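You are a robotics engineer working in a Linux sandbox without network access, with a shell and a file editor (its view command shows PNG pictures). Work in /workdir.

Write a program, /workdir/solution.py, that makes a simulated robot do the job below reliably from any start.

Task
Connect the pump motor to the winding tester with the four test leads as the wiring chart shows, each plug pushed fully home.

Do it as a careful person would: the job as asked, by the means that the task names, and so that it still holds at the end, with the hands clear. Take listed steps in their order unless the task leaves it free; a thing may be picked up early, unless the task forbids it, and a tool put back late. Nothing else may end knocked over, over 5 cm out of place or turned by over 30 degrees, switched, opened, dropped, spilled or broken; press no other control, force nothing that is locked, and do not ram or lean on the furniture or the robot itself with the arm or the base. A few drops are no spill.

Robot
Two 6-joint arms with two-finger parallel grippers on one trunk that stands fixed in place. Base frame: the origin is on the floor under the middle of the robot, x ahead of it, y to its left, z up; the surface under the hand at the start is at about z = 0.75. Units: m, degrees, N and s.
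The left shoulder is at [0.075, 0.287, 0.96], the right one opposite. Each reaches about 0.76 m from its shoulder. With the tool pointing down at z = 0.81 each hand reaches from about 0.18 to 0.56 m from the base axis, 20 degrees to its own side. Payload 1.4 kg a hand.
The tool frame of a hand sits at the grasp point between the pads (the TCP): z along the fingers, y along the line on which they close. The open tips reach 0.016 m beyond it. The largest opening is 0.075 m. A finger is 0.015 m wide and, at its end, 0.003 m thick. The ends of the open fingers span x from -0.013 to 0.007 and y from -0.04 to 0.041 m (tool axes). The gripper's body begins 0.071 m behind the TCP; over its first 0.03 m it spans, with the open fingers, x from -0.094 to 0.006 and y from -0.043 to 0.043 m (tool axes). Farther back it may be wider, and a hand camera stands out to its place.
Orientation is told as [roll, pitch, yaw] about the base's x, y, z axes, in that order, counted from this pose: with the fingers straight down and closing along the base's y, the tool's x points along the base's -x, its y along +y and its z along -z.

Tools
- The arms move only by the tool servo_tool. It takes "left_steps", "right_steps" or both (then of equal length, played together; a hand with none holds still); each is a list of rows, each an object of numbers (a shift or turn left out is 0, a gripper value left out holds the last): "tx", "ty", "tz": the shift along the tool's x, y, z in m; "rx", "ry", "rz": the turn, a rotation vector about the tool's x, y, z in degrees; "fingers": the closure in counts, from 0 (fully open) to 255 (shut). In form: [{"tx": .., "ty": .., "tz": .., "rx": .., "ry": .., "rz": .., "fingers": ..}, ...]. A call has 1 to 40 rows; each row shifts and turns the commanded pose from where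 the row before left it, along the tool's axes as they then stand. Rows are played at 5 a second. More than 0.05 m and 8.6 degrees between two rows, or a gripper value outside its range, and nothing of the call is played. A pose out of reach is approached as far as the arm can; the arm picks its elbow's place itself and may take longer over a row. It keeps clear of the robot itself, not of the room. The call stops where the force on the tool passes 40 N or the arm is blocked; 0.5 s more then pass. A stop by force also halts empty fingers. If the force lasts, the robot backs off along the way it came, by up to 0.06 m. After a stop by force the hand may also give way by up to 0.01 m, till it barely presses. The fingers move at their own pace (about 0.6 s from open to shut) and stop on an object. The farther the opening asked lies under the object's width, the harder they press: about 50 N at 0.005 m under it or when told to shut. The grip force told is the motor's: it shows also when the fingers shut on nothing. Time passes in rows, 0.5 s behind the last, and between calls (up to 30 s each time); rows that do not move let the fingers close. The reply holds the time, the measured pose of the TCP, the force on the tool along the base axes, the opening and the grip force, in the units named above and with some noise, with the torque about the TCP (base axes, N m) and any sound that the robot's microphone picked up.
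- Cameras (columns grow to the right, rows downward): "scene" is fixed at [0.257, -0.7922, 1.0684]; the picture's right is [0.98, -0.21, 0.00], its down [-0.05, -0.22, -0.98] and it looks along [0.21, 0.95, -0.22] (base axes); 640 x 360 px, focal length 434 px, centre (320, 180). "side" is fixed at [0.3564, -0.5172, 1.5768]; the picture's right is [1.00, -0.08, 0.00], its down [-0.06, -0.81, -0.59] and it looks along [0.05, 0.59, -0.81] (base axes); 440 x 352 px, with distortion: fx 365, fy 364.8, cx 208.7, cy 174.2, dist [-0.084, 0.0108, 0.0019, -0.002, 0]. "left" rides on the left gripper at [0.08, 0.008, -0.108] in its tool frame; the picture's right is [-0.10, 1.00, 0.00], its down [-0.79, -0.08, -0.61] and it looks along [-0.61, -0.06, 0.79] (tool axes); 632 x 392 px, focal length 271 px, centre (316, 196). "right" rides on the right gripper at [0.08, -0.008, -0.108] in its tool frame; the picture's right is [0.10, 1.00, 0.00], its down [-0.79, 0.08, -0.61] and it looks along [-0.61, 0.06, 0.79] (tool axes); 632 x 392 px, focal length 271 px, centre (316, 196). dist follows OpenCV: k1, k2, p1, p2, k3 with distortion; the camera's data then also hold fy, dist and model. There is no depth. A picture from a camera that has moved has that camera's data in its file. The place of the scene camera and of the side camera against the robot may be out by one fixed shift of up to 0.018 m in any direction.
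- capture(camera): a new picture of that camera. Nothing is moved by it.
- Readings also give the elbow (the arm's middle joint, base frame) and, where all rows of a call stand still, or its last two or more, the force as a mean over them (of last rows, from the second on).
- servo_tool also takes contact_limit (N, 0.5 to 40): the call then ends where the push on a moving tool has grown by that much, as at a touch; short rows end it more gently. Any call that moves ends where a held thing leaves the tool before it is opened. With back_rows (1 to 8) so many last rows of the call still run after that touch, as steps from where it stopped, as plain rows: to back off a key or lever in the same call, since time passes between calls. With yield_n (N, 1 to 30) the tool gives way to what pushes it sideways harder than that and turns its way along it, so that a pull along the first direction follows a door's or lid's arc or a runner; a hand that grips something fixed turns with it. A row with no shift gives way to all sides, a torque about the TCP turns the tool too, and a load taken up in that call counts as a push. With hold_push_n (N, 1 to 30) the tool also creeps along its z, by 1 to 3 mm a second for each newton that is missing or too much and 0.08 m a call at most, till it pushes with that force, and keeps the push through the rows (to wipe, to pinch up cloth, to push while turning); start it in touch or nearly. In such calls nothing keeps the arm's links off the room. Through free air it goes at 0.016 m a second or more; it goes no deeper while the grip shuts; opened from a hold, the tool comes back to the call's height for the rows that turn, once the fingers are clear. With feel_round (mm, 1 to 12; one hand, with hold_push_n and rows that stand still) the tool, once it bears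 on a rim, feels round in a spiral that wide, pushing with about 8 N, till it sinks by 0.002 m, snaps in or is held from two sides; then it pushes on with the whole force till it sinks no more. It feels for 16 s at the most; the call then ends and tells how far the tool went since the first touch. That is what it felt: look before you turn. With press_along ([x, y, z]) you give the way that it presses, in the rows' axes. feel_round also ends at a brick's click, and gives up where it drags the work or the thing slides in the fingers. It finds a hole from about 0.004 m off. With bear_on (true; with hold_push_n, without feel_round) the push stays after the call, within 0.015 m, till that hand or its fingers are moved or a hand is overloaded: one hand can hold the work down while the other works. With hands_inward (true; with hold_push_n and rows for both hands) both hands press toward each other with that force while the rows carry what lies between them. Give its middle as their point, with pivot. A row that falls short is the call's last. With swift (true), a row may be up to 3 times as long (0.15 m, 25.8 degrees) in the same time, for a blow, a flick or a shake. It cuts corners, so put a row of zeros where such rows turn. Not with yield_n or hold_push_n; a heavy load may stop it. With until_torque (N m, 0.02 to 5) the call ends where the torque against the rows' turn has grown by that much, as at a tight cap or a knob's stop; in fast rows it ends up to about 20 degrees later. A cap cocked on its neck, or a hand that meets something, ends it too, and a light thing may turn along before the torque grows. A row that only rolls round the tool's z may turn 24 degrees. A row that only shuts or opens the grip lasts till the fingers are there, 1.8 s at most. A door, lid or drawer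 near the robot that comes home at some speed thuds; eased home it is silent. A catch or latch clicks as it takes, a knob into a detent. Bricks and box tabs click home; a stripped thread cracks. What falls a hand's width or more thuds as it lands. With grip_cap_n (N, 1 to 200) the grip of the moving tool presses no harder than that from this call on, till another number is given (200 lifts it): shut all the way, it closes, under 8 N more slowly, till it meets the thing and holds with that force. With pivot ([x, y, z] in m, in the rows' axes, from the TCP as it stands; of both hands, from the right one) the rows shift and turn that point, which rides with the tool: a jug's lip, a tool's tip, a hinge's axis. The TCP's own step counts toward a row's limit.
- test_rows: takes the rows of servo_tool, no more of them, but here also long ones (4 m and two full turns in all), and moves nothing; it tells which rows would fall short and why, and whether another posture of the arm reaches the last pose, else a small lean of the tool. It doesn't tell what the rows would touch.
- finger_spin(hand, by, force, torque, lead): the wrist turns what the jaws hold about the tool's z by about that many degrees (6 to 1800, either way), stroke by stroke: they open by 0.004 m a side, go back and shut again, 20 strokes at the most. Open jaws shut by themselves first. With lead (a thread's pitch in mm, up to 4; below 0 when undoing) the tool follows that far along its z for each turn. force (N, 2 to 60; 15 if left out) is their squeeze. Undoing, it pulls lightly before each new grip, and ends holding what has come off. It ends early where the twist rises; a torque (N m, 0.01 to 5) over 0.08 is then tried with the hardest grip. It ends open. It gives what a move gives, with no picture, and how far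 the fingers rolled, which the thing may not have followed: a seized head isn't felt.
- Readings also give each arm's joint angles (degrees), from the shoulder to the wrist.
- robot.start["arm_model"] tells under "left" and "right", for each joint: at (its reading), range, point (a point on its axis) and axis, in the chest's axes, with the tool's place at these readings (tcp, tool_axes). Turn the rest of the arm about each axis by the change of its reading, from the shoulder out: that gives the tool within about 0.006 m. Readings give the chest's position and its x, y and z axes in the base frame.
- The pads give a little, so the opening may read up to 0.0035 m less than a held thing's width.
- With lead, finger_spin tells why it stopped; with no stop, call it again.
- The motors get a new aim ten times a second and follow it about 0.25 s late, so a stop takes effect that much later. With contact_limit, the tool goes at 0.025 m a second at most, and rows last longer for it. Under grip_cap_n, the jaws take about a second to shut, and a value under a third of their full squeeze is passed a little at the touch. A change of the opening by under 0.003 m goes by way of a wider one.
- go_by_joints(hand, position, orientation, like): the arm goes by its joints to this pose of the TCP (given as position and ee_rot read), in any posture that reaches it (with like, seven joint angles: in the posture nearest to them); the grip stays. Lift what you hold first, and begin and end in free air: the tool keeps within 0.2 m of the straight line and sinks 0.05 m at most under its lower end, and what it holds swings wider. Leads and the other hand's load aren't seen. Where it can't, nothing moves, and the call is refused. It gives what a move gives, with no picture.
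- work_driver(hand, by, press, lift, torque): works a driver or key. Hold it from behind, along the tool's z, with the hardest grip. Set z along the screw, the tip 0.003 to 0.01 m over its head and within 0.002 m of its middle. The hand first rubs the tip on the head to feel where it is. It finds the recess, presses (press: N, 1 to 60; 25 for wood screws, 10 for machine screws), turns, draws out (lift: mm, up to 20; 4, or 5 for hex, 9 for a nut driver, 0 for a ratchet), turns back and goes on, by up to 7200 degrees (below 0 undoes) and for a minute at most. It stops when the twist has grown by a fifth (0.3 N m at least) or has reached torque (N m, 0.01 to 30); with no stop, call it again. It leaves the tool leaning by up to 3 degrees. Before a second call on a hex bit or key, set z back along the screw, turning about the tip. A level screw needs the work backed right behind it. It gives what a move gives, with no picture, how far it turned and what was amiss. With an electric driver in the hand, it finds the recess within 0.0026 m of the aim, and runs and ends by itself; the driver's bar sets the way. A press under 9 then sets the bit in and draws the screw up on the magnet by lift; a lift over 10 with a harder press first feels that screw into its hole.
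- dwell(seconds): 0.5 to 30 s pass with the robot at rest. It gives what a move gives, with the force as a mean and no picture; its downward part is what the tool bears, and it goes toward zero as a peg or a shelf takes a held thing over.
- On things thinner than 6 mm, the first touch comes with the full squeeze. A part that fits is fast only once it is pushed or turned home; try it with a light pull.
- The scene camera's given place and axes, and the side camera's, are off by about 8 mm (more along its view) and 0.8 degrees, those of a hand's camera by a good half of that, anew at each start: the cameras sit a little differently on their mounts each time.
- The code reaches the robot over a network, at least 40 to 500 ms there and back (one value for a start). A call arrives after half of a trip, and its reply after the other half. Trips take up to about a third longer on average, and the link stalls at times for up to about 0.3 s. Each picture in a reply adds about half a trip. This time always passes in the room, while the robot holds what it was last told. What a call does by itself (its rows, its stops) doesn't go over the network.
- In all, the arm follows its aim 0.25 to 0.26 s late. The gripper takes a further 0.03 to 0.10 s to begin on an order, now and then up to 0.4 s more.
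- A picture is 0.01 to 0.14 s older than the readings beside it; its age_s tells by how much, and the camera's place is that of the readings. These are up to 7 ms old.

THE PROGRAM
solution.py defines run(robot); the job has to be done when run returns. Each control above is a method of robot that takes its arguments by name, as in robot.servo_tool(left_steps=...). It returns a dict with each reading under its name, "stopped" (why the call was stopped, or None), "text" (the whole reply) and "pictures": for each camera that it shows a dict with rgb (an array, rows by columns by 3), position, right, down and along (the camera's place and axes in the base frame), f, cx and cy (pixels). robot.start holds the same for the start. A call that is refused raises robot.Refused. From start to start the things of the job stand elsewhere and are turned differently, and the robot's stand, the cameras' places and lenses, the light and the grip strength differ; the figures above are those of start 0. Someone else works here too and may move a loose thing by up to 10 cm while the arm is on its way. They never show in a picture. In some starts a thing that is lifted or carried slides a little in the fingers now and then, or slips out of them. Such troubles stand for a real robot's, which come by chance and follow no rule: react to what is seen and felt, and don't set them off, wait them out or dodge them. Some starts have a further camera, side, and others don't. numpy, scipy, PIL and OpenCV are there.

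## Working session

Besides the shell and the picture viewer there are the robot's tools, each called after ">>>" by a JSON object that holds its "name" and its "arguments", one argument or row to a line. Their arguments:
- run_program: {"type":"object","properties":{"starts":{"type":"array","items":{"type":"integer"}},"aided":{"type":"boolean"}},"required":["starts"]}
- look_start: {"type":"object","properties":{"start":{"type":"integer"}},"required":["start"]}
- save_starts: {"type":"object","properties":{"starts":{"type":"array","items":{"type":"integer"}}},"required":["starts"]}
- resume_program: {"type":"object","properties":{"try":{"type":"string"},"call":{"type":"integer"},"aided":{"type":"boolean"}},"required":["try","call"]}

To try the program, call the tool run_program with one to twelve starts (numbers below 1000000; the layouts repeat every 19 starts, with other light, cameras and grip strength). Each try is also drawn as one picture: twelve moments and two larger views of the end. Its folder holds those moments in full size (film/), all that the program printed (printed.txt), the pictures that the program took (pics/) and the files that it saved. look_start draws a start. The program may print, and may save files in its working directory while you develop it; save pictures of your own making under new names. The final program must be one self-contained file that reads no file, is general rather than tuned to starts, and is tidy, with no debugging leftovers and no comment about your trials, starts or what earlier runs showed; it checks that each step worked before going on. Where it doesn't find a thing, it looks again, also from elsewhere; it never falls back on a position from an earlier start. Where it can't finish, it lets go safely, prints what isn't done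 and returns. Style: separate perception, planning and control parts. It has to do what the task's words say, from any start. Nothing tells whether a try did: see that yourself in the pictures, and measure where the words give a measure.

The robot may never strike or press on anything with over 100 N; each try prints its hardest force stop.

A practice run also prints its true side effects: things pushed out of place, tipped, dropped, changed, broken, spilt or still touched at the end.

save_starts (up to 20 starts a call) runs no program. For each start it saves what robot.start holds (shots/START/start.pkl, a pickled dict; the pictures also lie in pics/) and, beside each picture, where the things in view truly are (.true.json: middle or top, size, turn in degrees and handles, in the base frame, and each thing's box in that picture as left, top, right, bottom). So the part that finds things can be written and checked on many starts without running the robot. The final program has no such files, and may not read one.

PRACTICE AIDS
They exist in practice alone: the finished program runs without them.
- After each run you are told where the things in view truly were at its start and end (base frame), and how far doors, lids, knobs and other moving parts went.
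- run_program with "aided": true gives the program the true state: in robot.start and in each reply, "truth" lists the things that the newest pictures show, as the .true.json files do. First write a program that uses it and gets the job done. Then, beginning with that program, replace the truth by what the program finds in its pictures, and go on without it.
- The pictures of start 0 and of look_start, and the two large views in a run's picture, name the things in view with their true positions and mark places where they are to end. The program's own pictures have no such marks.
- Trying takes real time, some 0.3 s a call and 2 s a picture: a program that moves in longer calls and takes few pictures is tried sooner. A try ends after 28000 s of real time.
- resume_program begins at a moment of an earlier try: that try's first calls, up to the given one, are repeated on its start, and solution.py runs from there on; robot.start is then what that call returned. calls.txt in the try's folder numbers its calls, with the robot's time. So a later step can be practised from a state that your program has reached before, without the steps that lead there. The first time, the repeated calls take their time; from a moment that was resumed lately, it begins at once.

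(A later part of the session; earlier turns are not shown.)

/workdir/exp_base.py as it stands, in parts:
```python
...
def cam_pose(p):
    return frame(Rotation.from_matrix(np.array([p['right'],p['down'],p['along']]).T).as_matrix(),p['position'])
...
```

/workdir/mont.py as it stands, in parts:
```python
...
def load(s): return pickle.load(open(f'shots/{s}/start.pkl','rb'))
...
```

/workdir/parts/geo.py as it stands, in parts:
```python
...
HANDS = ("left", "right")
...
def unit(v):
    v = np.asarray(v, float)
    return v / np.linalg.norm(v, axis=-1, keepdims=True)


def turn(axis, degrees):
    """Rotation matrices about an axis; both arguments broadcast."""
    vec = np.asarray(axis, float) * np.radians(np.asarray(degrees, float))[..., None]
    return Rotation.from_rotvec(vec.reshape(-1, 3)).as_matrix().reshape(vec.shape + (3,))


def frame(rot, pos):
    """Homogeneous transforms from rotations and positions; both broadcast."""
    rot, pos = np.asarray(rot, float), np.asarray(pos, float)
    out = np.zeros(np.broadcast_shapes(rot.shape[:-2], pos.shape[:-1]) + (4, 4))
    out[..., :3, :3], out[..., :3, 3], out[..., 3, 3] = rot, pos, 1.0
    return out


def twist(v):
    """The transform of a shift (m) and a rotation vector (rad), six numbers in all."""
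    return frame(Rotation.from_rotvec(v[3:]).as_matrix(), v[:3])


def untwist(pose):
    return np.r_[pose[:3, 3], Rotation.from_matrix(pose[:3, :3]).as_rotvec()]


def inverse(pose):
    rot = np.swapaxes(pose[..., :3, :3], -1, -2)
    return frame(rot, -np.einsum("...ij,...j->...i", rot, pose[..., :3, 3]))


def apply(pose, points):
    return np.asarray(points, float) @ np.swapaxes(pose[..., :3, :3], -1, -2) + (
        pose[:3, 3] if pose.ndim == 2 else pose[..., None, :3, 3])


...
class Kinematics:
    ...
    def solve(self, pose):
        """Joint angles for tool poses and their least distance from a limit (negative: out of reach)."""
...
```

View /workdir/viz/a.png

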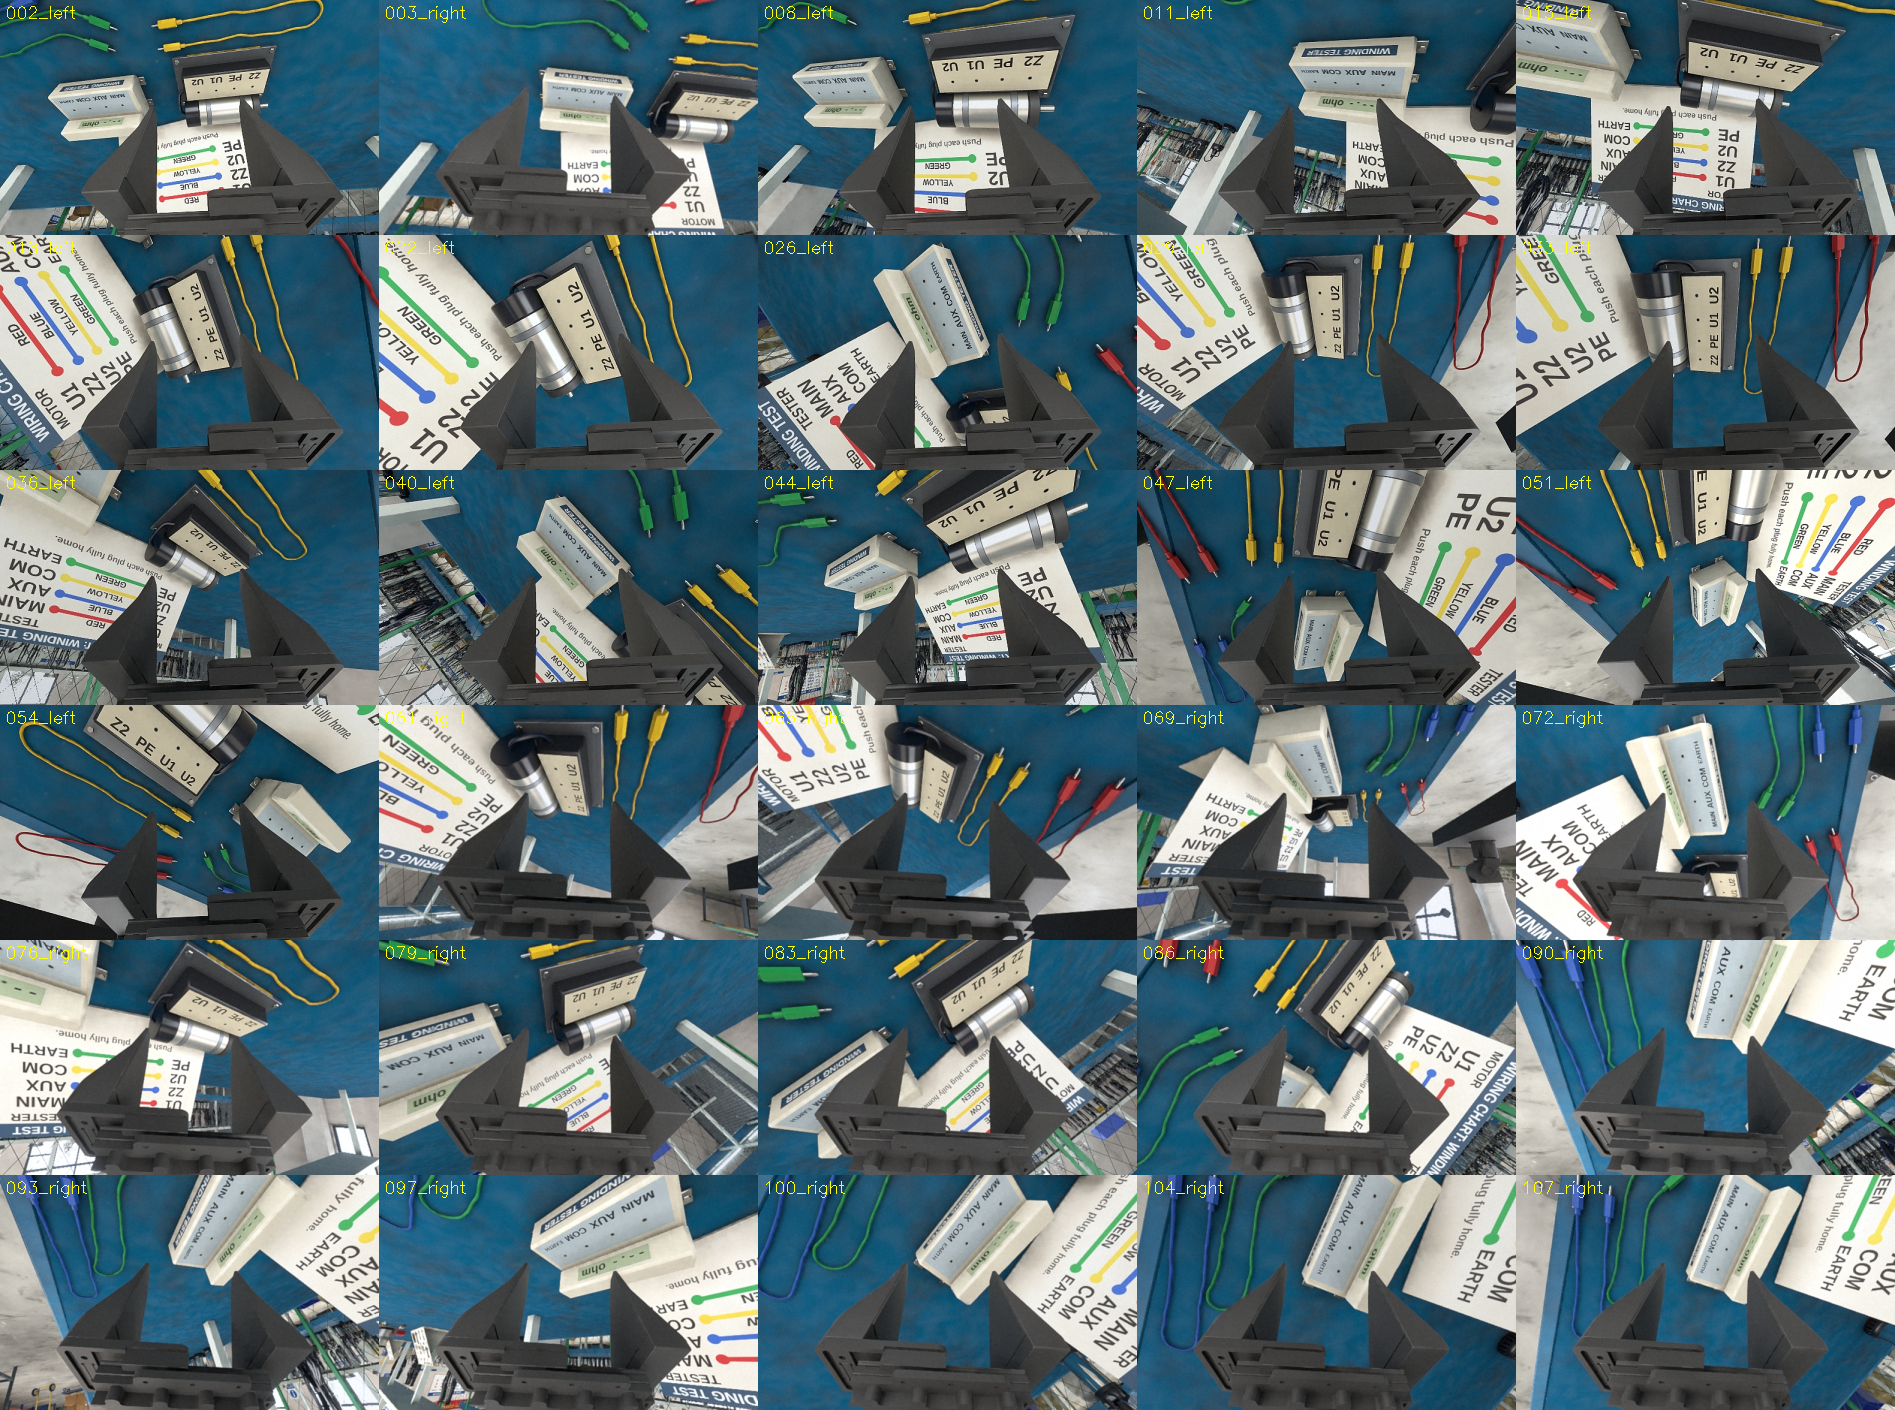

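```bash
cd /workdir; cat > lab.py <<'E'
import pickle,glob
exec(open('/workdir/parts/geo.py').read()); exec(open('/workdir/exp_base.py').read())
class V:
    def __init__(s,p,last=None,h=None,truth=None):
        s.rgb=p['rgb']; s.T=cam_pose(p); s.K=np.array([[p['f'],0,p['cx']-0.5],[0,p['f'],p['cy']-0.5],[0,0,1]]); s.last=last; s.h=h; s.truth=truth
    def proj(s,P,T=None):
        c=apply(inverse(s.T if T is None else T),P); return c[...,:2]/c[...,2:]*s.K[0,0]+s.K[:2,2]
    def sample(s,P,T=None,img=None):
        uv=s.proj(P,T).astype(np.float32)
        return cv2.remap(s.rgb if img is None else img,uv[...,0],uv[...,1],cv2.INTER_CUBIC)
def views(run):
    L=pickle.load(open(f'/workdir/runs/{run}/log.pkl','rb'))
    return [V(r['pictures'][c],last,c,r.get('truth')) for tag,c,last,r in L if c in HANDS]
def grid(x0,x1,y0,y1,res,z=0):
    # picture as the robot sees it: up is +x, right is -y
    x,y=np.meshgrid(np.arange(x1-res/2,x0,-res),np.arange(y1-res/2,y0,-res),indexing='ij')
    return np.stack([x,y,np.full_like(x,z)],-1)
def tile(ims,c):
    ims=list(ims)
    while len(ims)%c: ims.append(np.zeros_like(ims[0]))
    return np.vstack([np.hstack(ims[i:i+c]) for i in range(0,len(ims),c)])
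def show(im,name='a'): cv2.imwrite(f'/workdir/viz/{name}.png',im[...,::-1] if im.ndim==3 else im)
E
cat > t3.py <<'E'
from lab import *
vs=views('006_start0')
G=grid(0.44,0.64,-0.25,0.25,0.0006,0.80)
ims=[vs[i].sample(G) for i in (0,1,2,8,9,7,19,29)]
show(tile(ims,2))
E
python3 t3.py
```

```text
(no output)
```

View /workdir/viz/a.png

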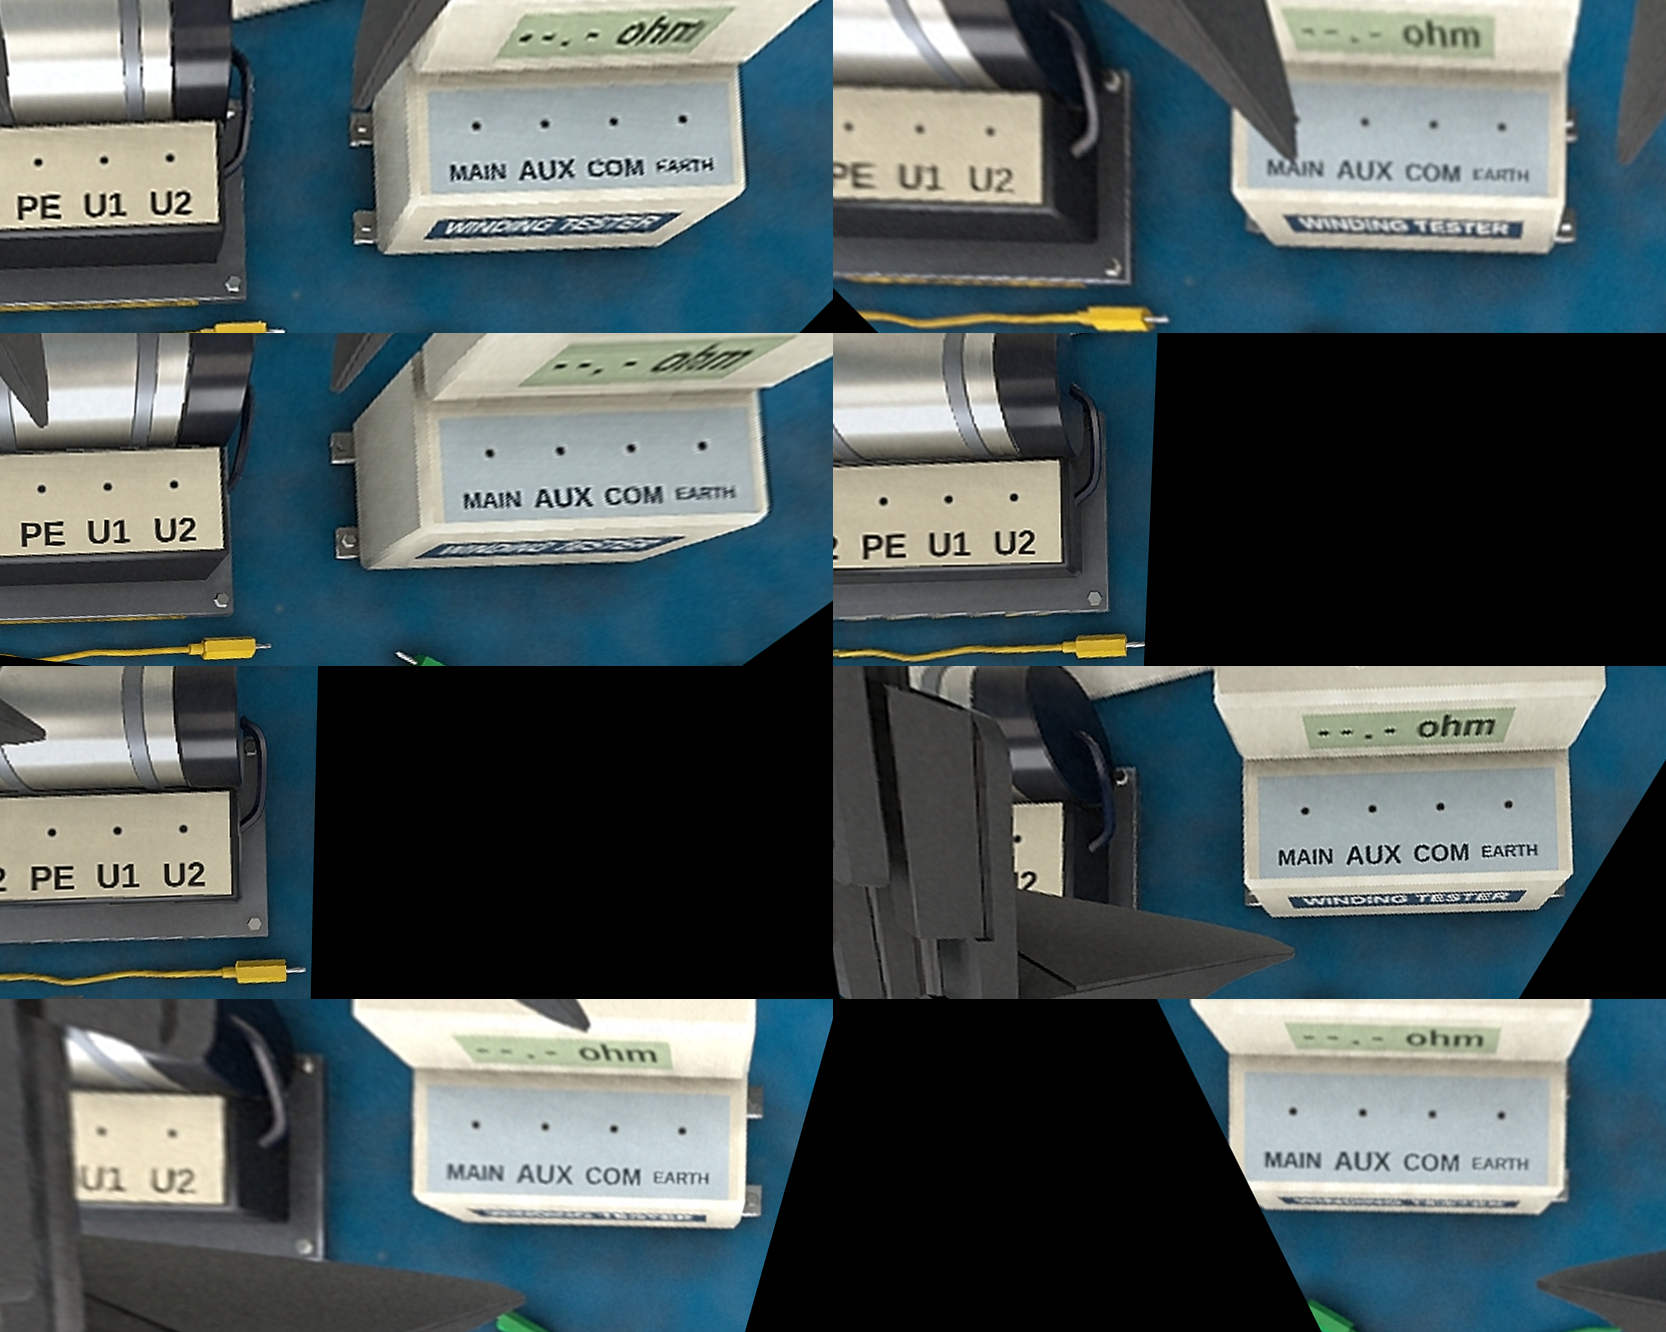

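```bash
cd /workdir; cat > tmpl.py <<'E'
from lab import *
RES=0.0005
EXT=(-0.05,0.034,-0.105,0.105)
G=grid(*EXT,RES)
def gray(rgb): return rgb.astype(np.float32)@np.float32([.3,.59,.11])
FM=None
def finger_mask(v):
    g=cv2.GaussianBlur(v.rgb.astype(np.float32),(0,0),1)
    m=np.zeros(g.shape[:2],np.uint8)
    for tip,sg in (((245,150) if v.h=='left' else (245,138),-1),((403,145) if v.h=='left' else (393,150),1)):
        cv2.fillPoly(m,[np.int32([(tip[0]-sg*18,tip[1]),(tip[0]+sg*18,tip[1]),(tip[0]+sg*190,300),(tip[0]+sg*190,392),(tip[0]-sg*25,392)])],1)
    m[275:]=1
    return 1-m
def rect(v,D,G=G):
    P=apply(D,G.reshape(-1,3)).reshape(G.shape)
    return v.sample(P,img=v.rgb.astype(np.float32)), v.sample(P,img=finger_mask(v).astype(np.float32))>0.99
def hp(a,w,s0,s1=10):
    w=w.astype(np.float32)[...,None]
    b=lambda x,s: cv2.GaussianBlur(x,(0,0),s).reshape(x.shape)
    return b(a*w,s0)/(b(w,s0)+1e-3)-b(a*w,s1)/(b(w,s1)+1e-3)
def align(v,D,tm,tw,sig=(4,2,1)):
    for s in sig:
        for it in range(6):
            I,w=rect(v,D); w=w&tw
            if w.sum()<5000: return D,0,0
            a=hp(I,w,s); t=hp(tm,w,s)
            gx=-np.gradient(t,axis=0)/RES; gy=-np.gradient(t,axis=1)/RES
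            c=apply(inverse(D),v.T[:3,3]); P=G[w]; ray=P-c; sl=ray[:,:2]/ray[:,2:]
            g3=np.stack([gx[w],gy[w],-gx[w]*sl[:,:1]-gy[w]*sl[:,1:]],-1)
            J=np.concatenate([g3,np.cross(P[:,None],g3)],-1).reshape(-1,6)
            k=(a[w]*t[w]).sum()/(t[w]**2).sum(); r=(t[w]-a[w]/k).ravel()
            ww=1/(1+(r/(3*np.std(r)))**2)
            d=np.linalg.solve(J.T@(J*ww[:,None]),J.T@(r*ww))
            D=D@twist(d)
    return D,np.corrcoef(a[w].ravel(),t[w].ravel())[0,1],w.sum()/tw.sum()
def search(v,tm,tw,z,yr):
    res=0.002; g=grid(0.40,0.70,*yr,res,z); I,w=rect(v,np.eye(4),g); I=gray(I); I=I-cv2.GaussianBlur(I,(0,0),3); I*=w
    t=cv2.resize(gray(tm),None,fx=.25,fy=.25,interpolation=cv2.INTER_AREA); t=t-cv2.GaussianBlur(t,(0,0),3); t=t[4:-4,8:-8]
    best=(0,None)
    for a in range(-24,25,3):
        M=cv2.getRotationMatrix2D((I.shape[1]/2,I.shape[0]/2),-a,1); Ir=cv2.warpAffine(I,M,I.shape[::-1]); gr=cv2.warpAffine(g,M,I.shape[::-1])
        s=cv2.matchTemplate(Ir+np.random.randn(*Ir.shape).astype(np.float32),t,cv2.TM_CCOEFF_NORMED); i,j=np.unravel_index(s.argmax(),s.shape)
        if s[i,j]>best[0]:
            R=turn(Z,a); p=gr[i+t.shape[0]//2,j+t.shape[1]//2]; best=(s[i,j],frame(R,p-R@np.array([(EXT[0]+EXT[1])/2,0,0])))
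    return best
if __name__=='__main__':
    vs=views('006_start0')
    def px(u,v): return np.array([0.64-v*0.0006,0.25-u*0.0006,0.80])
    out={}
    for name,i,a,b,n in (('motor',8,px(883-833,501-333),px(1014-833,497-333),(0.02,-0.06)),('tester',7,px(1305-833,811-666),px(1508-833,804-666),(0.06,-0.06))):
        v=vs[i]; k=(n[0]-n[1])/np.linalg.norm(a-b); c=v.T[:3,3]; a=c+(a-c)*k; b=c+(b-c)*k
        y=unit(a-b); D=frame(np.array([np.cross(y,Z),y,Z]).T,a-n[0]*y); print(name,D[:3,3])
        tm,tw=rect(v,D); z=D[2,3]
        reg=(G[...,0]>-0.043)&(G[...,0]<0.027)&(np.abs(G[...,1])<0.096); tw=tw&reg
        runs=['006_start0','006_start22','006_start26','006_start33']
        obs=[]
        for run in runs:
            for j,u in enumerate(views(run)):
                s,D=search(u,tm,tw,z,(-0.1,0.42) if name=='motor' else (-0.42,0.15))
                if s<0.4: continue
                D,cc,fr=align(u,D,tm,tw)
                if cc>0.7 and fr>0.6: obs.append([run,j,u,D,cc,fr])
        for it in range(2):
            acc=0;W=0
            for o in obs:
                I,w=rect(o[2],o[3]); c=apply(inverse(o[3]),o[2].T[:3,3]); q=(c[2]/np.linalg.norm(c)**2)**4*(np.linalg.norm(c[:2])<c[2]*1.0)
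                if not w[40:60,150:260].all(): continue
                I=I/np.median(I[40:60,150:260].reshape(-1,3),0)*np.median(tm[40:60,150:260].reshape(-1,3),0)
                acc=acc+I*w[...,None]*q; W=W+w[...,None]*q
            tm=(acc/(W+1e-9)).astype(np.float32); tw=reg
            for o in obs: o[3],o[4],o[5]=align(o[2],o[3],tm,tw,(2,1))
        print(name,len(obs),np.round([o[4] for o in obs],2))
        out[name]=(tm,[(o[0],o[1],o[3],o[4],o[5]) for o in obs])
    pickle.dump(out,open('tm.pkl','wb'))
    show(cv2.resize(np.vstack([out[k][0] for k in out]).clip(0,255).astype(np.uint8),None,fx=3,fy=3,interpolation=cv2.INTER_CUBIC))
E
time python3 tmpl.py
```

```text
motor [0.5413 0.203  0.7953]
motor 48 [0.97 0.98 0.97 0.98 0.98 0.97 0.98 0.97 0.98 0.98 0.98 0.97 0.9  0.98 0.98 0.98 0.98 0.98 0.99 0.97 0.99 0.97 0.98 0.94 0.95 0.95 0.97 0.99 0.99 0.99 0.98 0.99 0.99 0.93 0.94 0.92 0.98 0.97 0.97
 0.94 0.96 0.87 0.98 0.98 0.9  0.95 0.97 0.97]
tester [ 0.5528 -0.0938  0.804 ]
tester 52 [0.88 0.95 0.89 0.9  0.96 0.95 0.87 0.97 0.98 0.98 0.93 0.94 0.99 0.99 0.98 0.86 0.93 0.92 0.92 0.97 0.88 0.97 0.93 0.98 0.98 0.96 0.87 0.96 0.88 0.97 0.97 0.95 0.97 0.98 0.98 0.92 0.94 0.98 0.99
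 0.99 0.95 0.95 0.85 0.98 0.83 0.95 0.98 0.98 0.98 0.99 0.99 0.99]
real	2m40.850s
user	5m11.595s
sys	0m2.137s
```

View /workdir/viz/a.png

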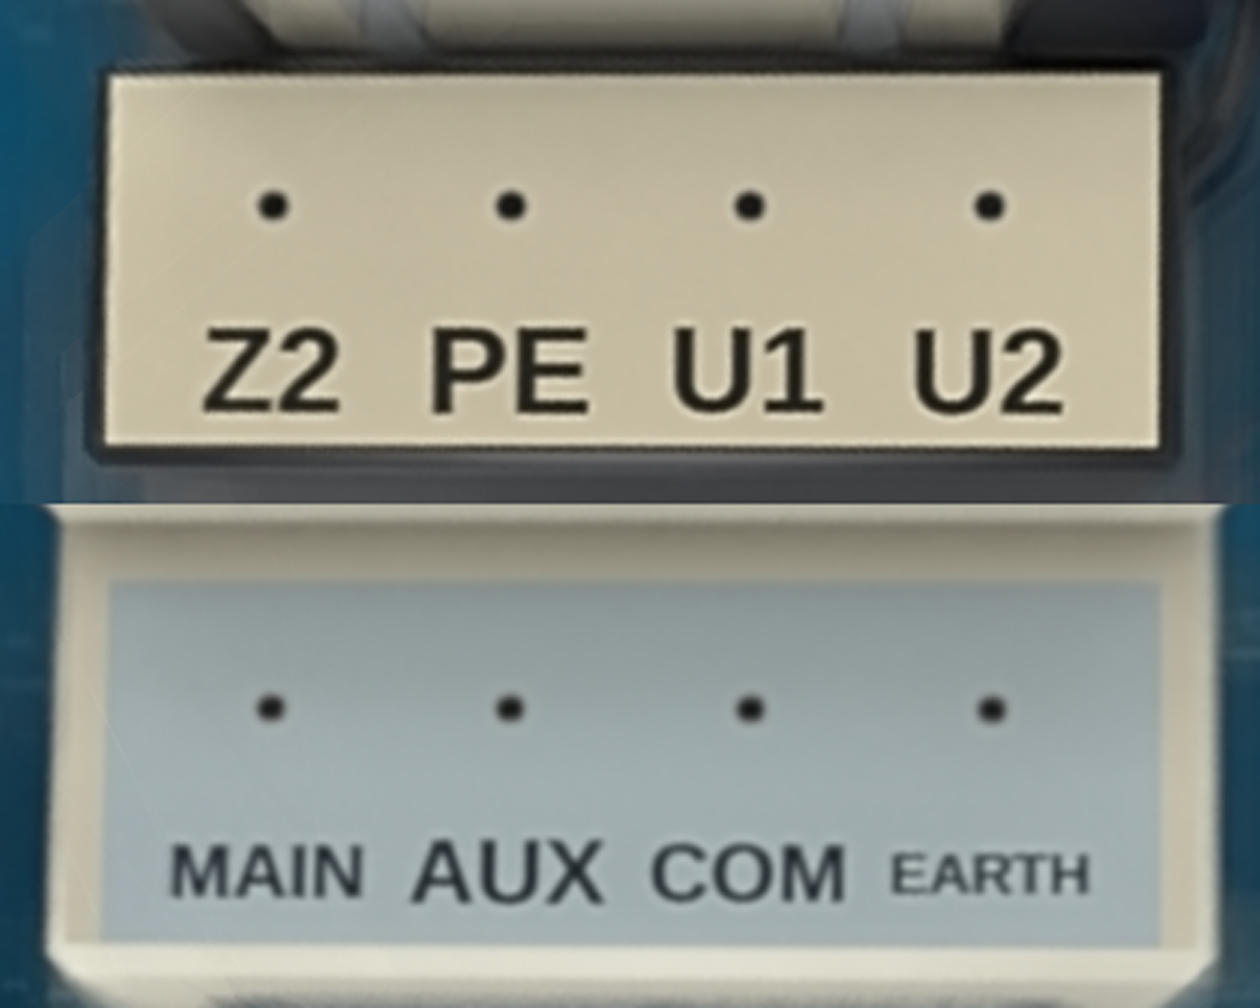

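```bash
cd /workdir; cat > tm2.py <<'E'
from tmpl import *
out=pickle.load(open('tm.pkl','rb'))
def edge(prof,lo,hi):
    g=np.abs(np.diff(ndimage.gaussian_filter1d(prof,1.0))); g=g[lo:hi]; i=g.argmax(); w=g[max(i-2,0):i+3]; return lo+max(i-2,0)+(w*np.arange(len(w))).sum()/w.sum()+0.5
res={}
for name,(tm,obs) in out.items():
    f=gray(tm) if name=='motor' else (tm[...,2]-tm[...,0])/gray(tm)
    top=np.array([(c,edge(f[:,c-5:c+5].mean(1),20,32)) for c in range(50,380,10)]); bot=np.array([(c,edge(f[:,c-5:c+5].mean(1),142,152)) for c in range(50,380,10)])
    lef=np.array([(edge(f[r-3:r+3].mean(0),28,42),r) for r in range(35,140,6)]); rig=np.array([(edge(f[r-3:r+3].mean(0),380,394),r) for r in range(35,140,6)])
    def line(P): c=P.mean(0); n=np.linalg.svd(P-c)[2][1]; return np.r_[n,-n@c]
    L=[line(p) for p in (top,rig,bot,lef)]; C=np.array([np.cross(L[i-1],L[i]) for i in range(4)]); C=C[:,:2]/C[:,2:]
    print(name,'size',np.linalg.norm(C[1]-C[0])*RES,np.linalg.norm(C[2]-C[3])*RES,np.linalg.norm(C[3]-C[0])*RES,np.linalg.norm(C[2]-C[1])*RES)
    r=0.00025; dst=np.float32([[0,0],[0.176/r,0],[0.176/r,0.062/r],[0,0.062/r]])-0.5
    H=cv2.getPerspectiveTransform(np.float32(C),dst); W=cv2.warpPerspective(gray(tm),H,(704,248),flags=cv2.INTER_CUBIC)
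    bg=cv2.GaussianBlur(cv2.morphologyEx(W,cv2.MORPH_CLOSE,np.ones((31,31))),(0,0),5); ink=1-W/bg
    lab,n=ndimage.label(ink[40:130,20:-20]>0.4)
    for c,a in zip(ndimage.center_of_mass(ink[40:130,20:-20],lab,range(1,n+1)),ndimage.sum(lab>0,lab,range(1,n+1))): print('  hole',0.022-(c[0]+40.5)*r,0.088-(c[1]+20.5)*r,2*np.sqrt(a/np.pi)*r)
    res[name]=ink
    ys,xs=np.nonzero(ink[140:240,20:-20]>0.4); print(0.022-(ys.min()+140)*r,0.022-(ys.max()+141)*r,0.088-(xs.min()+20)*r,0.088-(xs.max()+21)*r,np.percentile(ink[160:230],97))
pickle.dump(res,open('ink.pkl','wb'))
E
python3 tm2.py
```

```text
motor size 0.17507037053403104 0.17571097725970436 0.06144577226611955 0.06215424829229887
  hole 8.318391314907775e-06 0.059957257357247926 0.004737177110469614
  hole 1.4782023876058759e-06 0.019986924707304232 0.004762308199874835
  hole -2.0968985818145547e-05 -0.019975887951217033 0.004762308199874835
  hole -3.298289272540833e-05 -0.0599017389303563 0.004753945931439392
-0.020250000000000004 -0.03475 0.07125 -0.07200000000000001 0.85280114
tester size 0.17527878159930632 0.1767139087166665 0.05998257011145106 0.06090464260365576
  hole 0.0001688976092475633 0.06010749866796298 0.004155515771293697
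  hole 0.0001531341050611812 0.01993612571859041 0.004155515771293697
  hole 0.00015336000733837465 -0.020194269331049106 0.004155515771293697
  hole 0.00014674770859446004 -0.060217193642352174 0.0041073621666150775
-0.0225 -0.03325 0.076 -0.07575000000000001 0.6543873
```

```bash
cd /workdir; cat > mkink.py <<'E'
import pickle,numpy as np,cv2,base64,zlib
ink=pickle.load(open('ink.pkl','rb'))
s='LETTERING = {\n'
for name,k in ink.items():
    k=cv2.resize(k,(352,124),interpolation=cv2.INTER_AREA)[82:116,20:332]   # x -0.019..-0.036, |y|<0.078
    if name=='motor': b=k>0.44
    else:
        b=k>0.35; b[:,240:]=k[:,240:]>0.29
    cv2.imwrite(f'viz/ink_{name}.png',cv2.resize(np.uint8(255-255*b),None,fx=3,fy=3,interpolation=0))
    t=base64.b64encode(zlib.compress(np.packbits(b).tobytes(),9)).decode()
    s+=f'    "{name}": (\n'+''.join(f'        "{t[i:i+104]}"\n' for i in range(0,len(t),104))[:-1]+'),\n'
s+='}\n'
open('parts/ink.py','w').write(s); print(len(s))
cv2.imwrite('viz/a.png',np.vstack([cv2.imread(f'viz/ink_{n}.png') for n in ink]))
E
python3 mkink.py
cat > parts/panel.py <<'E'


def blur(image, sigma):
    return cv2.GaussianBlur(image, (0, 0), sigma).reshape(image.shape)


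def grow(mask, radius):
    size = 2 * int(round(radius)) + 1
    return cv2.dilate(mask.astype(np.uint8), cv2.getStructuringElement(cv2.MORPH_ELLIPSE, (size, size))) > 0


def camera_pose(data):
    axes = np.array([data["right"], data["down"], data["along"]], float).T
    return frame(Rotation.from_matrix(axes).as_matrix(), data["position"])


class Picture:
    """A pinhole picture with the best known pose of its camera."""

    def __init__(self, data, pose):
        self.rgb = np.asarray(data["rgb"], np.float32)
        self.pose = pose
        self.f = float(data["f"])
        self.centre = np.array([data["cx"], data["cy"]]) - 0.5
        self.size = np.array(self.rgb.shape[1::-1])
        self.free = np.ones(self.rgb.shape[:2], bool)

    def pixels(self, in_camera):
        return in_camera[..., :2] / np.maximum(in_camera[..., 2:], 1e-3) * self.f + self.centre

    def project(self, points):
        return self.pixels((np.asarray(points) - self.pose[:3, 3]) @ self.pose[:3, :3])

    def rays(self, pixels):
        """Directions in the camera's frame, of unit depth."""
        flat = (np.asarray(pixels, float) - self.centre) / self.f
        return np.concatenate([flat, np.ones(flat.shape[:-1] + (1,))], -1)

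    def on_level(self, pixels, height):
        rays = self.rays(pixels) @ self.pose[:3, :3].T
        return self.pose[:3, 3] + rays * (height - self.pose[2, 3]) / np.minimum(rays[..., 2:], -1e-3)

    def sample(self, image, points):
        uv = self.project(points).astype(np.float32)
        return cv2.remap(image.astype(np.float32), uv[..., 0], uv[..., 1], cv2.INTER_LINEAR)


class Panel:
    """The printed socket plate of a device. Its frame lies in the middle of the row of sockets,
    x away from the robot, y to the left, z up."""

    CELL = 0.0005
    NEAR, FAR, HALF_WIDTH, BORDER = -0.040, 0.022, 0.088, 0.008
    SOCKET_Y = (0.06, 0.02, -0.02, -0.06)

    def __init__(self, name):
        self.name = name
        x = np.arange(self.FAR + self.BORDER - self.CELL / 2, self.NEAR - self.BORDER, -self.CELL)[:, None]
        y = np.arange(self.HALF_WIDTH + self.BORDER - self.CELL / 2, -self.HALF_WIDTH - self.BORDER, -self.CELL)[None]
        self.from_cells = np.array([[0, -self.CELL, x[0, 0]], [-self.CELL, 0, y[0, 0]], [0, 0, 1]])
        beyond = np.maximum(np.maximum(x - self.FAR, self.NEAR - x), np.abs(y) - self.HALF_WIDTH)
        ink = np.zeros(beyond.shape, np.float32)
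        bits = np.unpackbits(np.frombuffer(zlib.decompress(base64.b64decode(LETTERING[name])), np.uint8))
        ink[98:132, 36:348] = bits.reshape(34, 312)
        for socket_y in self.SOCKET_Y:
            ink += 0.7 * np.clip((0.0023 - np.hypot(x, y - socket_y)) / self.CELL + 0.5, 0, 1)
        trusted = beyond < 0.004
        if name == "motor":
            trusted &= x < self.FAR - 0.003
        else:
            trusted &= x > self.NEAR + 0.002
        self.layers = np.dstack([ink, beyond > 0, trusted]).astype(np.float32)

    def search(self, picture, guess, reach, turns):
        """Slides the lettering over the picture, within `reach` of the guessed pose and at the given
        turns from it. Returns the best pose and its correlation."""
        cell = 0.0015
        template = blur(cv2.resize(self.layers[22:-20, 27:-27, 0], None, fx=1 / 3, fy=1 / 3,
                                   interpolation=cv2.INTER_AREA), 0.8)
        middle = self.from_cells @ [26.5 + 1.5 * template.shape[1], 21.5 + 1.5 * template.shape[0], 1]
        pad = np.ceil(np.asarray(reach) / cell).astype(int)
        rows, cols = template.shape + 2 * pad
        x, y = np.meshgrid((rows - 1) / 2 - np.arange(rows), (cols - 1) / 2 - np.arange(cols), indexing="ij")
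        grid = np.dstack([x * cell + middle[0], y * cell + middle[1], np.zeros_like(x)])
        grey = picture.rgb.min(2)
        best = (guess, 0.0)
        for degrees in turns:
            pose = guess @ frame(turn(Z, degrees), np.zeros(3))
            flat = picture.sample(grey, apply(pose, grid))
            paper = cv2.morphologyEx(flat, cv2.MORPH_CLOSE, np.ones((5, 5), np.uint8))
            ink = blur((paper - flat) / (paper + 60.0), 0.6)
            ink[::2, ::2] += 0.02
            score = cv2.matchTemplate(ink, template, cv2.TM_CCOEFF_NORMED)
            at = np.unravel_index(score.argmax(), score.shape)
            if score[at] > best[1]:
                best = (pose @ frame(np.eye(3), np.r_[(pad - at) * cell, 0.0]), float(score[at]))
        return best

    def render(self, picture, in_camera, origin, size):
        """The plate's layers as a window of the picture would show them."""
        centre = (picture.centre - origin) * 2 + 0.5
        lens = np.array([[2 * picture.f, 0, centre[0]], [0, 2 * picture.f, centre[1]], [0, 0, 1]])
        warp = lens @ in_camera[:3, [0, 1, 3]] @ self.from_cells
        smooth = blur(self.layers, max(0.25 * np.linalg.norm(in_camera[:3, 3]) / picture.f / self.CELL, 0.4))
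        fine = cv2.warpPerspective(smooth, warp, tuple(int(n) for n in 2 * size))
        return cv2.resize(fine, tuple(int(n) for n in size), interpolation=cv2.INTER_AREA)

    def align(self, picture, guess):
        """Refines the plate's pose by comparing its rendering with the picture.
        Returns the pose in the camera's frame, its information matrix and the correlation, or None."""
        pose = inverse(picture.pose) @ guess
        outline = np.array([[x, y, 0] for x in (self.NEAR - 0.01, self.FAR + 0.01) for y in (-0.1, 0.1)])
        corners = picture.pixels(apply(pose, outline))
        origin = np.clip(corners.min(0) - 4, 0, picture.size).astype(int)
        end = np.clip(corners.max(0) + 4, 0, picture.size).astype(int)
        if (end - origin).min() < 12:
            return None
        window = np.s_[origin[1]:end[1], origin[0]:end[0]]
        rgb, per_mm = picture.rgb[window], 0.001 * picture.f / np.linalg.norm(pose[:3, 3])
        rays = picture.rays(np.dstack(np.meshgrid(np.arange(origin[0], end[0]), np.arange(origin[1], end[1]))))
        stroke = np.ones((2 * int(2.5 * per_mm) + 3,) * 2, np.uint8)
        paper = cv2.morphologyEx(blur(rgb.min(2), 0.7), cv2.MORPH_CLOSE, stroke)
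        coloured = blur(rgb.min(2), 0.7) < 0.5 * blur(rgb.max(2), 0.7) - 8
        start = pose
        for sigma in (2.5 * per_mm, 2.5 * per_mm, 1.2 * per_mm, 0.7, 0.7):
            layers = self.render(picture, pose, origin, end - origin)
            trusted = (layers[..., 2] > 0.5) & picture.free[window]
            inner = trusted & ~grow(layers[..., 1] > 0.2, sigma + 1.5)
            if inner.sum() < 300:
                return None
            hidden = inner & ((paper < 0.55 * np.percentile(paper[inner], 75)) | coloured)
            use = trusted & ~grow(hidden, 1.5 + 2 * per_mm) & ~(grow(hidden, 2 + 7 * per_mm) & ~inner)
            if (use & inner).sum() < 300:
                return None
            weight = use.astype(np.float32)[..., None]

            def local(image, width):
                return blur(image * weight, width) / (blur(weight, width) + 1e-4)

            wide = 5.0 * per_mm + sigma
            light = local(rgb.mean(2, keepdims=True), wide) + 10.0
            seen = ((local(rgb, sigma) - local(rgb, wide)) / light)[use]
            for _ in range(3):
                model = blur(self.render(picture, pose, origin, end - origin)[..., :2], 0.7)
                slope_v, slope_u = np.gradient(model, axis=(0, 1))
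                flow = self.flow(picture, pose, rays)
                stack = np.concatenate([model[..., None], slope_u[..., None] * flow[..., None, 0, :]
                                        + slope_v[..., None] * flow[..., None, 1, :]], -1)
                stack = stack.reshape(stack.shape[:2] + (14,)).astype(np.float32)
                stack = (local(stack, sigma) - local(stack, wide))[use].reshape(-1, 2, 7).astype(float)
                paints = np.linalg.lstsq(stack[..., 0], seen, rcond=None)[0]
                fitted = stack[..., 0] @ paints
                miss = seen - fitted
                spread = np.zeros(use.shape, np.float32)
                spread[use] = (miss ** 2).mean(1)
                spread = local(spread[..., None], 2.0 * per_mm)[use][:, 0]
                trust = 1.0 / (spread + 2.0 * np.median(spread) + 1e-5)
                jacobian = -np.einsum("nlk,lc->nck", stack[..., 1:], paints)
                weighted = jacobian * trust[:, None, None] / (30.0 * max(sigma, 1.0) ** 2)
                information = np.einsum("nck,ncj->kj", weighted, jacobian)
                prior = np.diag(1.0 / np.array([0.02, 0.02, 0.02, 0.06, 0.06, 0.06]) ** 2)
                pull = np.einsum("nck,nc->k", weighted, miss) - prior @ untwist(inverse(start) @ pose)
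                pose = pose @ twist(np.linalg.solve(information + prior, pull))
        lettered = np.abs(stack[:, 1, 0]) < 0.02
        if lettered.sum() < 100 or stack[lettered, 0, 0].std() < 0.02:
            return None
        match = -np.corrcoef(seen[lettered].mean(1), stack[lettered, 0, 0])[0, 1]
        return pose, information, match

    @staticmethod
    def flow(picture, pose, rays):
        """How the plate's image moves (pixels) at each ray with a small twist of the plate."""
        depth = pose[:3, 3] @ pose[:3, 2] / np.minimum(rays @ pose[:3, 2], -0.02)
        points = (rays * depth[..., None] - pose[:3, 3]) @ pose[:3, :3]
        rows = (np.eye(3)[:2] - rays[..., :2, None] * Z) * (picture.f / depth)[..., None, None] @ pose[:3, :3]
        return np.concatenate([rows, np.cross(points[..., None, :], rows)], -1)
E
cat > t4.py <<'E'
import os; os.environ['OMP_NUM_THREADS']='1'; os.environ['OPENBLAS_NUM_THREADS']='1'
from lab import *
from tmpl import finger_mask
exec(open('parts/ink.py').read()); exec(open('parts/panel.py').read())
P={n:Panel(n) for n in LETTERING}
obs=[]
for run in ['006_start0','006_start22','006_start26','006_start33']:
    L=pickle.load(open(f'/workdir/runs/{run}/log.pkl','rb')); vs=views(run); t0=time.time(); s=''
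    for j,(v,(tag,c,last,r)) in enumerate(zip(vs,L[1:])):
        pic=Picture(r['pictures'][c],v.T); pic.free=finger_mask(v)>0
        for n,p in P.items():
            g=frame(np.eye(3),[0.55,0.17,0.795] if n=='motor' else [0.55,-0.1,0.805])
            D,sc=p.search(pic,g,(0.08,0.17),range(-20,21,4))
            if sc<0.4: s+=f' [{sc:.2f}]'; continue
            a=p.align(pic,D)
            if a is None: s+=f' [{sc:.2f}N]'; continue
            s+=f' {n[0]}{sc:.2f}/{a[2]:.2f}'
            if a[2]>0.7: obs.append((run,j,c,n,last,v.T,*a))
    print(run,time.time()-t0,s)
pickle.dump(obs,open('obs.pkl','wb'))
E
python3 t4.py
```

```text
1184
006_start0 11.602416515350342  m0.86/0.93 t0.84/0.91 m0.57/0.95 t0.81/0.97 m0.83/0.96 t0.77/0.90 [0.34] t0.84/0.94 m0.83/0.96 t0.63/0.93 m0.84/0.96 [0.29] m0.84/0.96 [0.24] [0.33] t0.85/0.91 m0.85/0.95 [0.25] m0.87/0.96 [0.30] m0.84/0.93 [0.29] [0.35] t0.82/0.94 m0.77/0.96 t0.68/0.92 m0.68/0.97 t0.80/0.91 m0.66/0.95 t0.75/0.92 m0.87/0.96 t0.57/0.01 m0.48/0.95 [0.27] m0.50/0.95 [0.26] m0.60/0.92 t0.86/0.96 [0.49N] t0.86/0.95 m0.48/0.96 t0.42/0.97 m0.49/0.96 t0.78/0.98 m0.49/0.97 t0.52/0.27 m0.52/0.97 [0.32] [0.22] t0.67/0.96 [0.29] t0.80/0.97 [0.23] t0.83/0.97 [0.25] t0.85/0.96 [0.28] t0.84/0.96 [0.27] t0.86/0.97
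006_start22 12.61093020439148  m0.78/0.94 t0.72/0.95 m0.87/0.95 t0.80/0.98 m0.83/0.96 t0.71/0.95 m0.91/0.96 [0.37] m0.83/0.97 t0.45/0.96 [0.30] t0.92/0.97 m0.93/0.97 [0.38] [0.34] t0.88/0.96 [0.46N] t0.90/0.95 m0.79/0.97 t0.40/0.04 m0.87/0.97 t0.42/-0.06 m0.58/0.96 [0.36] m0.91/0.97 t0.64/0.97 m0.73/0.97 [0.77N] m0.88/0.97 t0.65/0.97 m0.84/0.97 t0.50/-0.13 m0.79/0.97 t0.44/-0.02 m0.88/0.97 t0.46/-0.00 m0.43/0.95 t0.83/0.96 m0.84/0.94 t0.80/0.96 m0.73/0.97 [0.38] m0.85/0.97 t0.43/0.62 m0.80/0.97 t0.54/0.98 m0.86/0.97 t0.48/0.66 [0.21] t0.73/0.98 [0.24] t0.69/0.98 [0.32] t0.66/0.98 [0.29] t0.86/0.97 [0.19] t0.85/0.97 [0.26] t0.87/0.98
006_start26 10.792250871658325  m0.79/0.94 t0.92/0.94 m0.58/0.95 t0.86/0.95 m0.85/0.97 t0.81/0.94 [0.38] t0.72/0.95 m0.65/0.97 t0.72/0.95 m0.93/0.97 [0.29] m0.80/0.97 [0.26] [0.33] t0.85/0.94 m0.72/0.96 [0.25] m0.76/0.96 [0.30] m0.59/0.94 [0.32] [0.37] t0.87/0.96 m0.72/0.97 t0.85/0.95 m0.69/0.98 t0.92/0.93 m0.64/0.97 t0.79/0.95 m0.76/0.97 t0.56/-0.01 m0.57/0.94 [0.28] m0.76/0.93 [0.27] [0.42N] t0.68/0.94 [0.56N] t0.84/0.94 m0.55/0.95 t0.52/0.97 m0.53/0.95 t0.82/0.97 m0.56/0.97 [0.69N] m0.62/0.97 [0.35] [0.20] t0.75/0.96 [0.26] t0.81/0.96 [0.24] t0.87/0.97 [0.25] t0.78/0.95 [0.28] t0.81/0.95 [0.27] t0.81/0.96
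006_start33 10.742109060287476  m0.87/0.96 t0.72/0.96 m0.73/0.94 t0.88/0.96 m0.85/0.97 t0.61/0.97 m0.67/0.97 t0.59/0.52 m0.75/0.97 t0.59/0.47 [0.35] t0.83/0.97 m0.84/0.97 [0.24] [0.43N] t0.67/0.97 [0.39] t0.83/0.96 m0.79/0.96 [0.28] m0.85/0.96 [0.32] m0.62/0.95 t0.54/0.98 m0.58/0.98 t0.54/0.65 m0.51/0.98 t0.64/0.97 m0.48/0.98 t0.55/0.97 m0.80/0.98 [0.68N] m0.53/0.92 [0.21] m0.57/0.92 [0.25] [0.40N] t0.69/0.95 [0.62N] t0.83/0.94 m0.51/0.94 t0.63/0.97 m0.57/0.94 t0.81/0.96 m0.58/0.96 [0.83N] m0.65/0.96 [0.40] [0.22] t0.56/0.95 [0.30] t0.70/0.96 [0.34] t0.78/0.97 [0.35] t0.70/0.95 [0.32] t0.67/0.95 [0.31] t0.74/0.95
```

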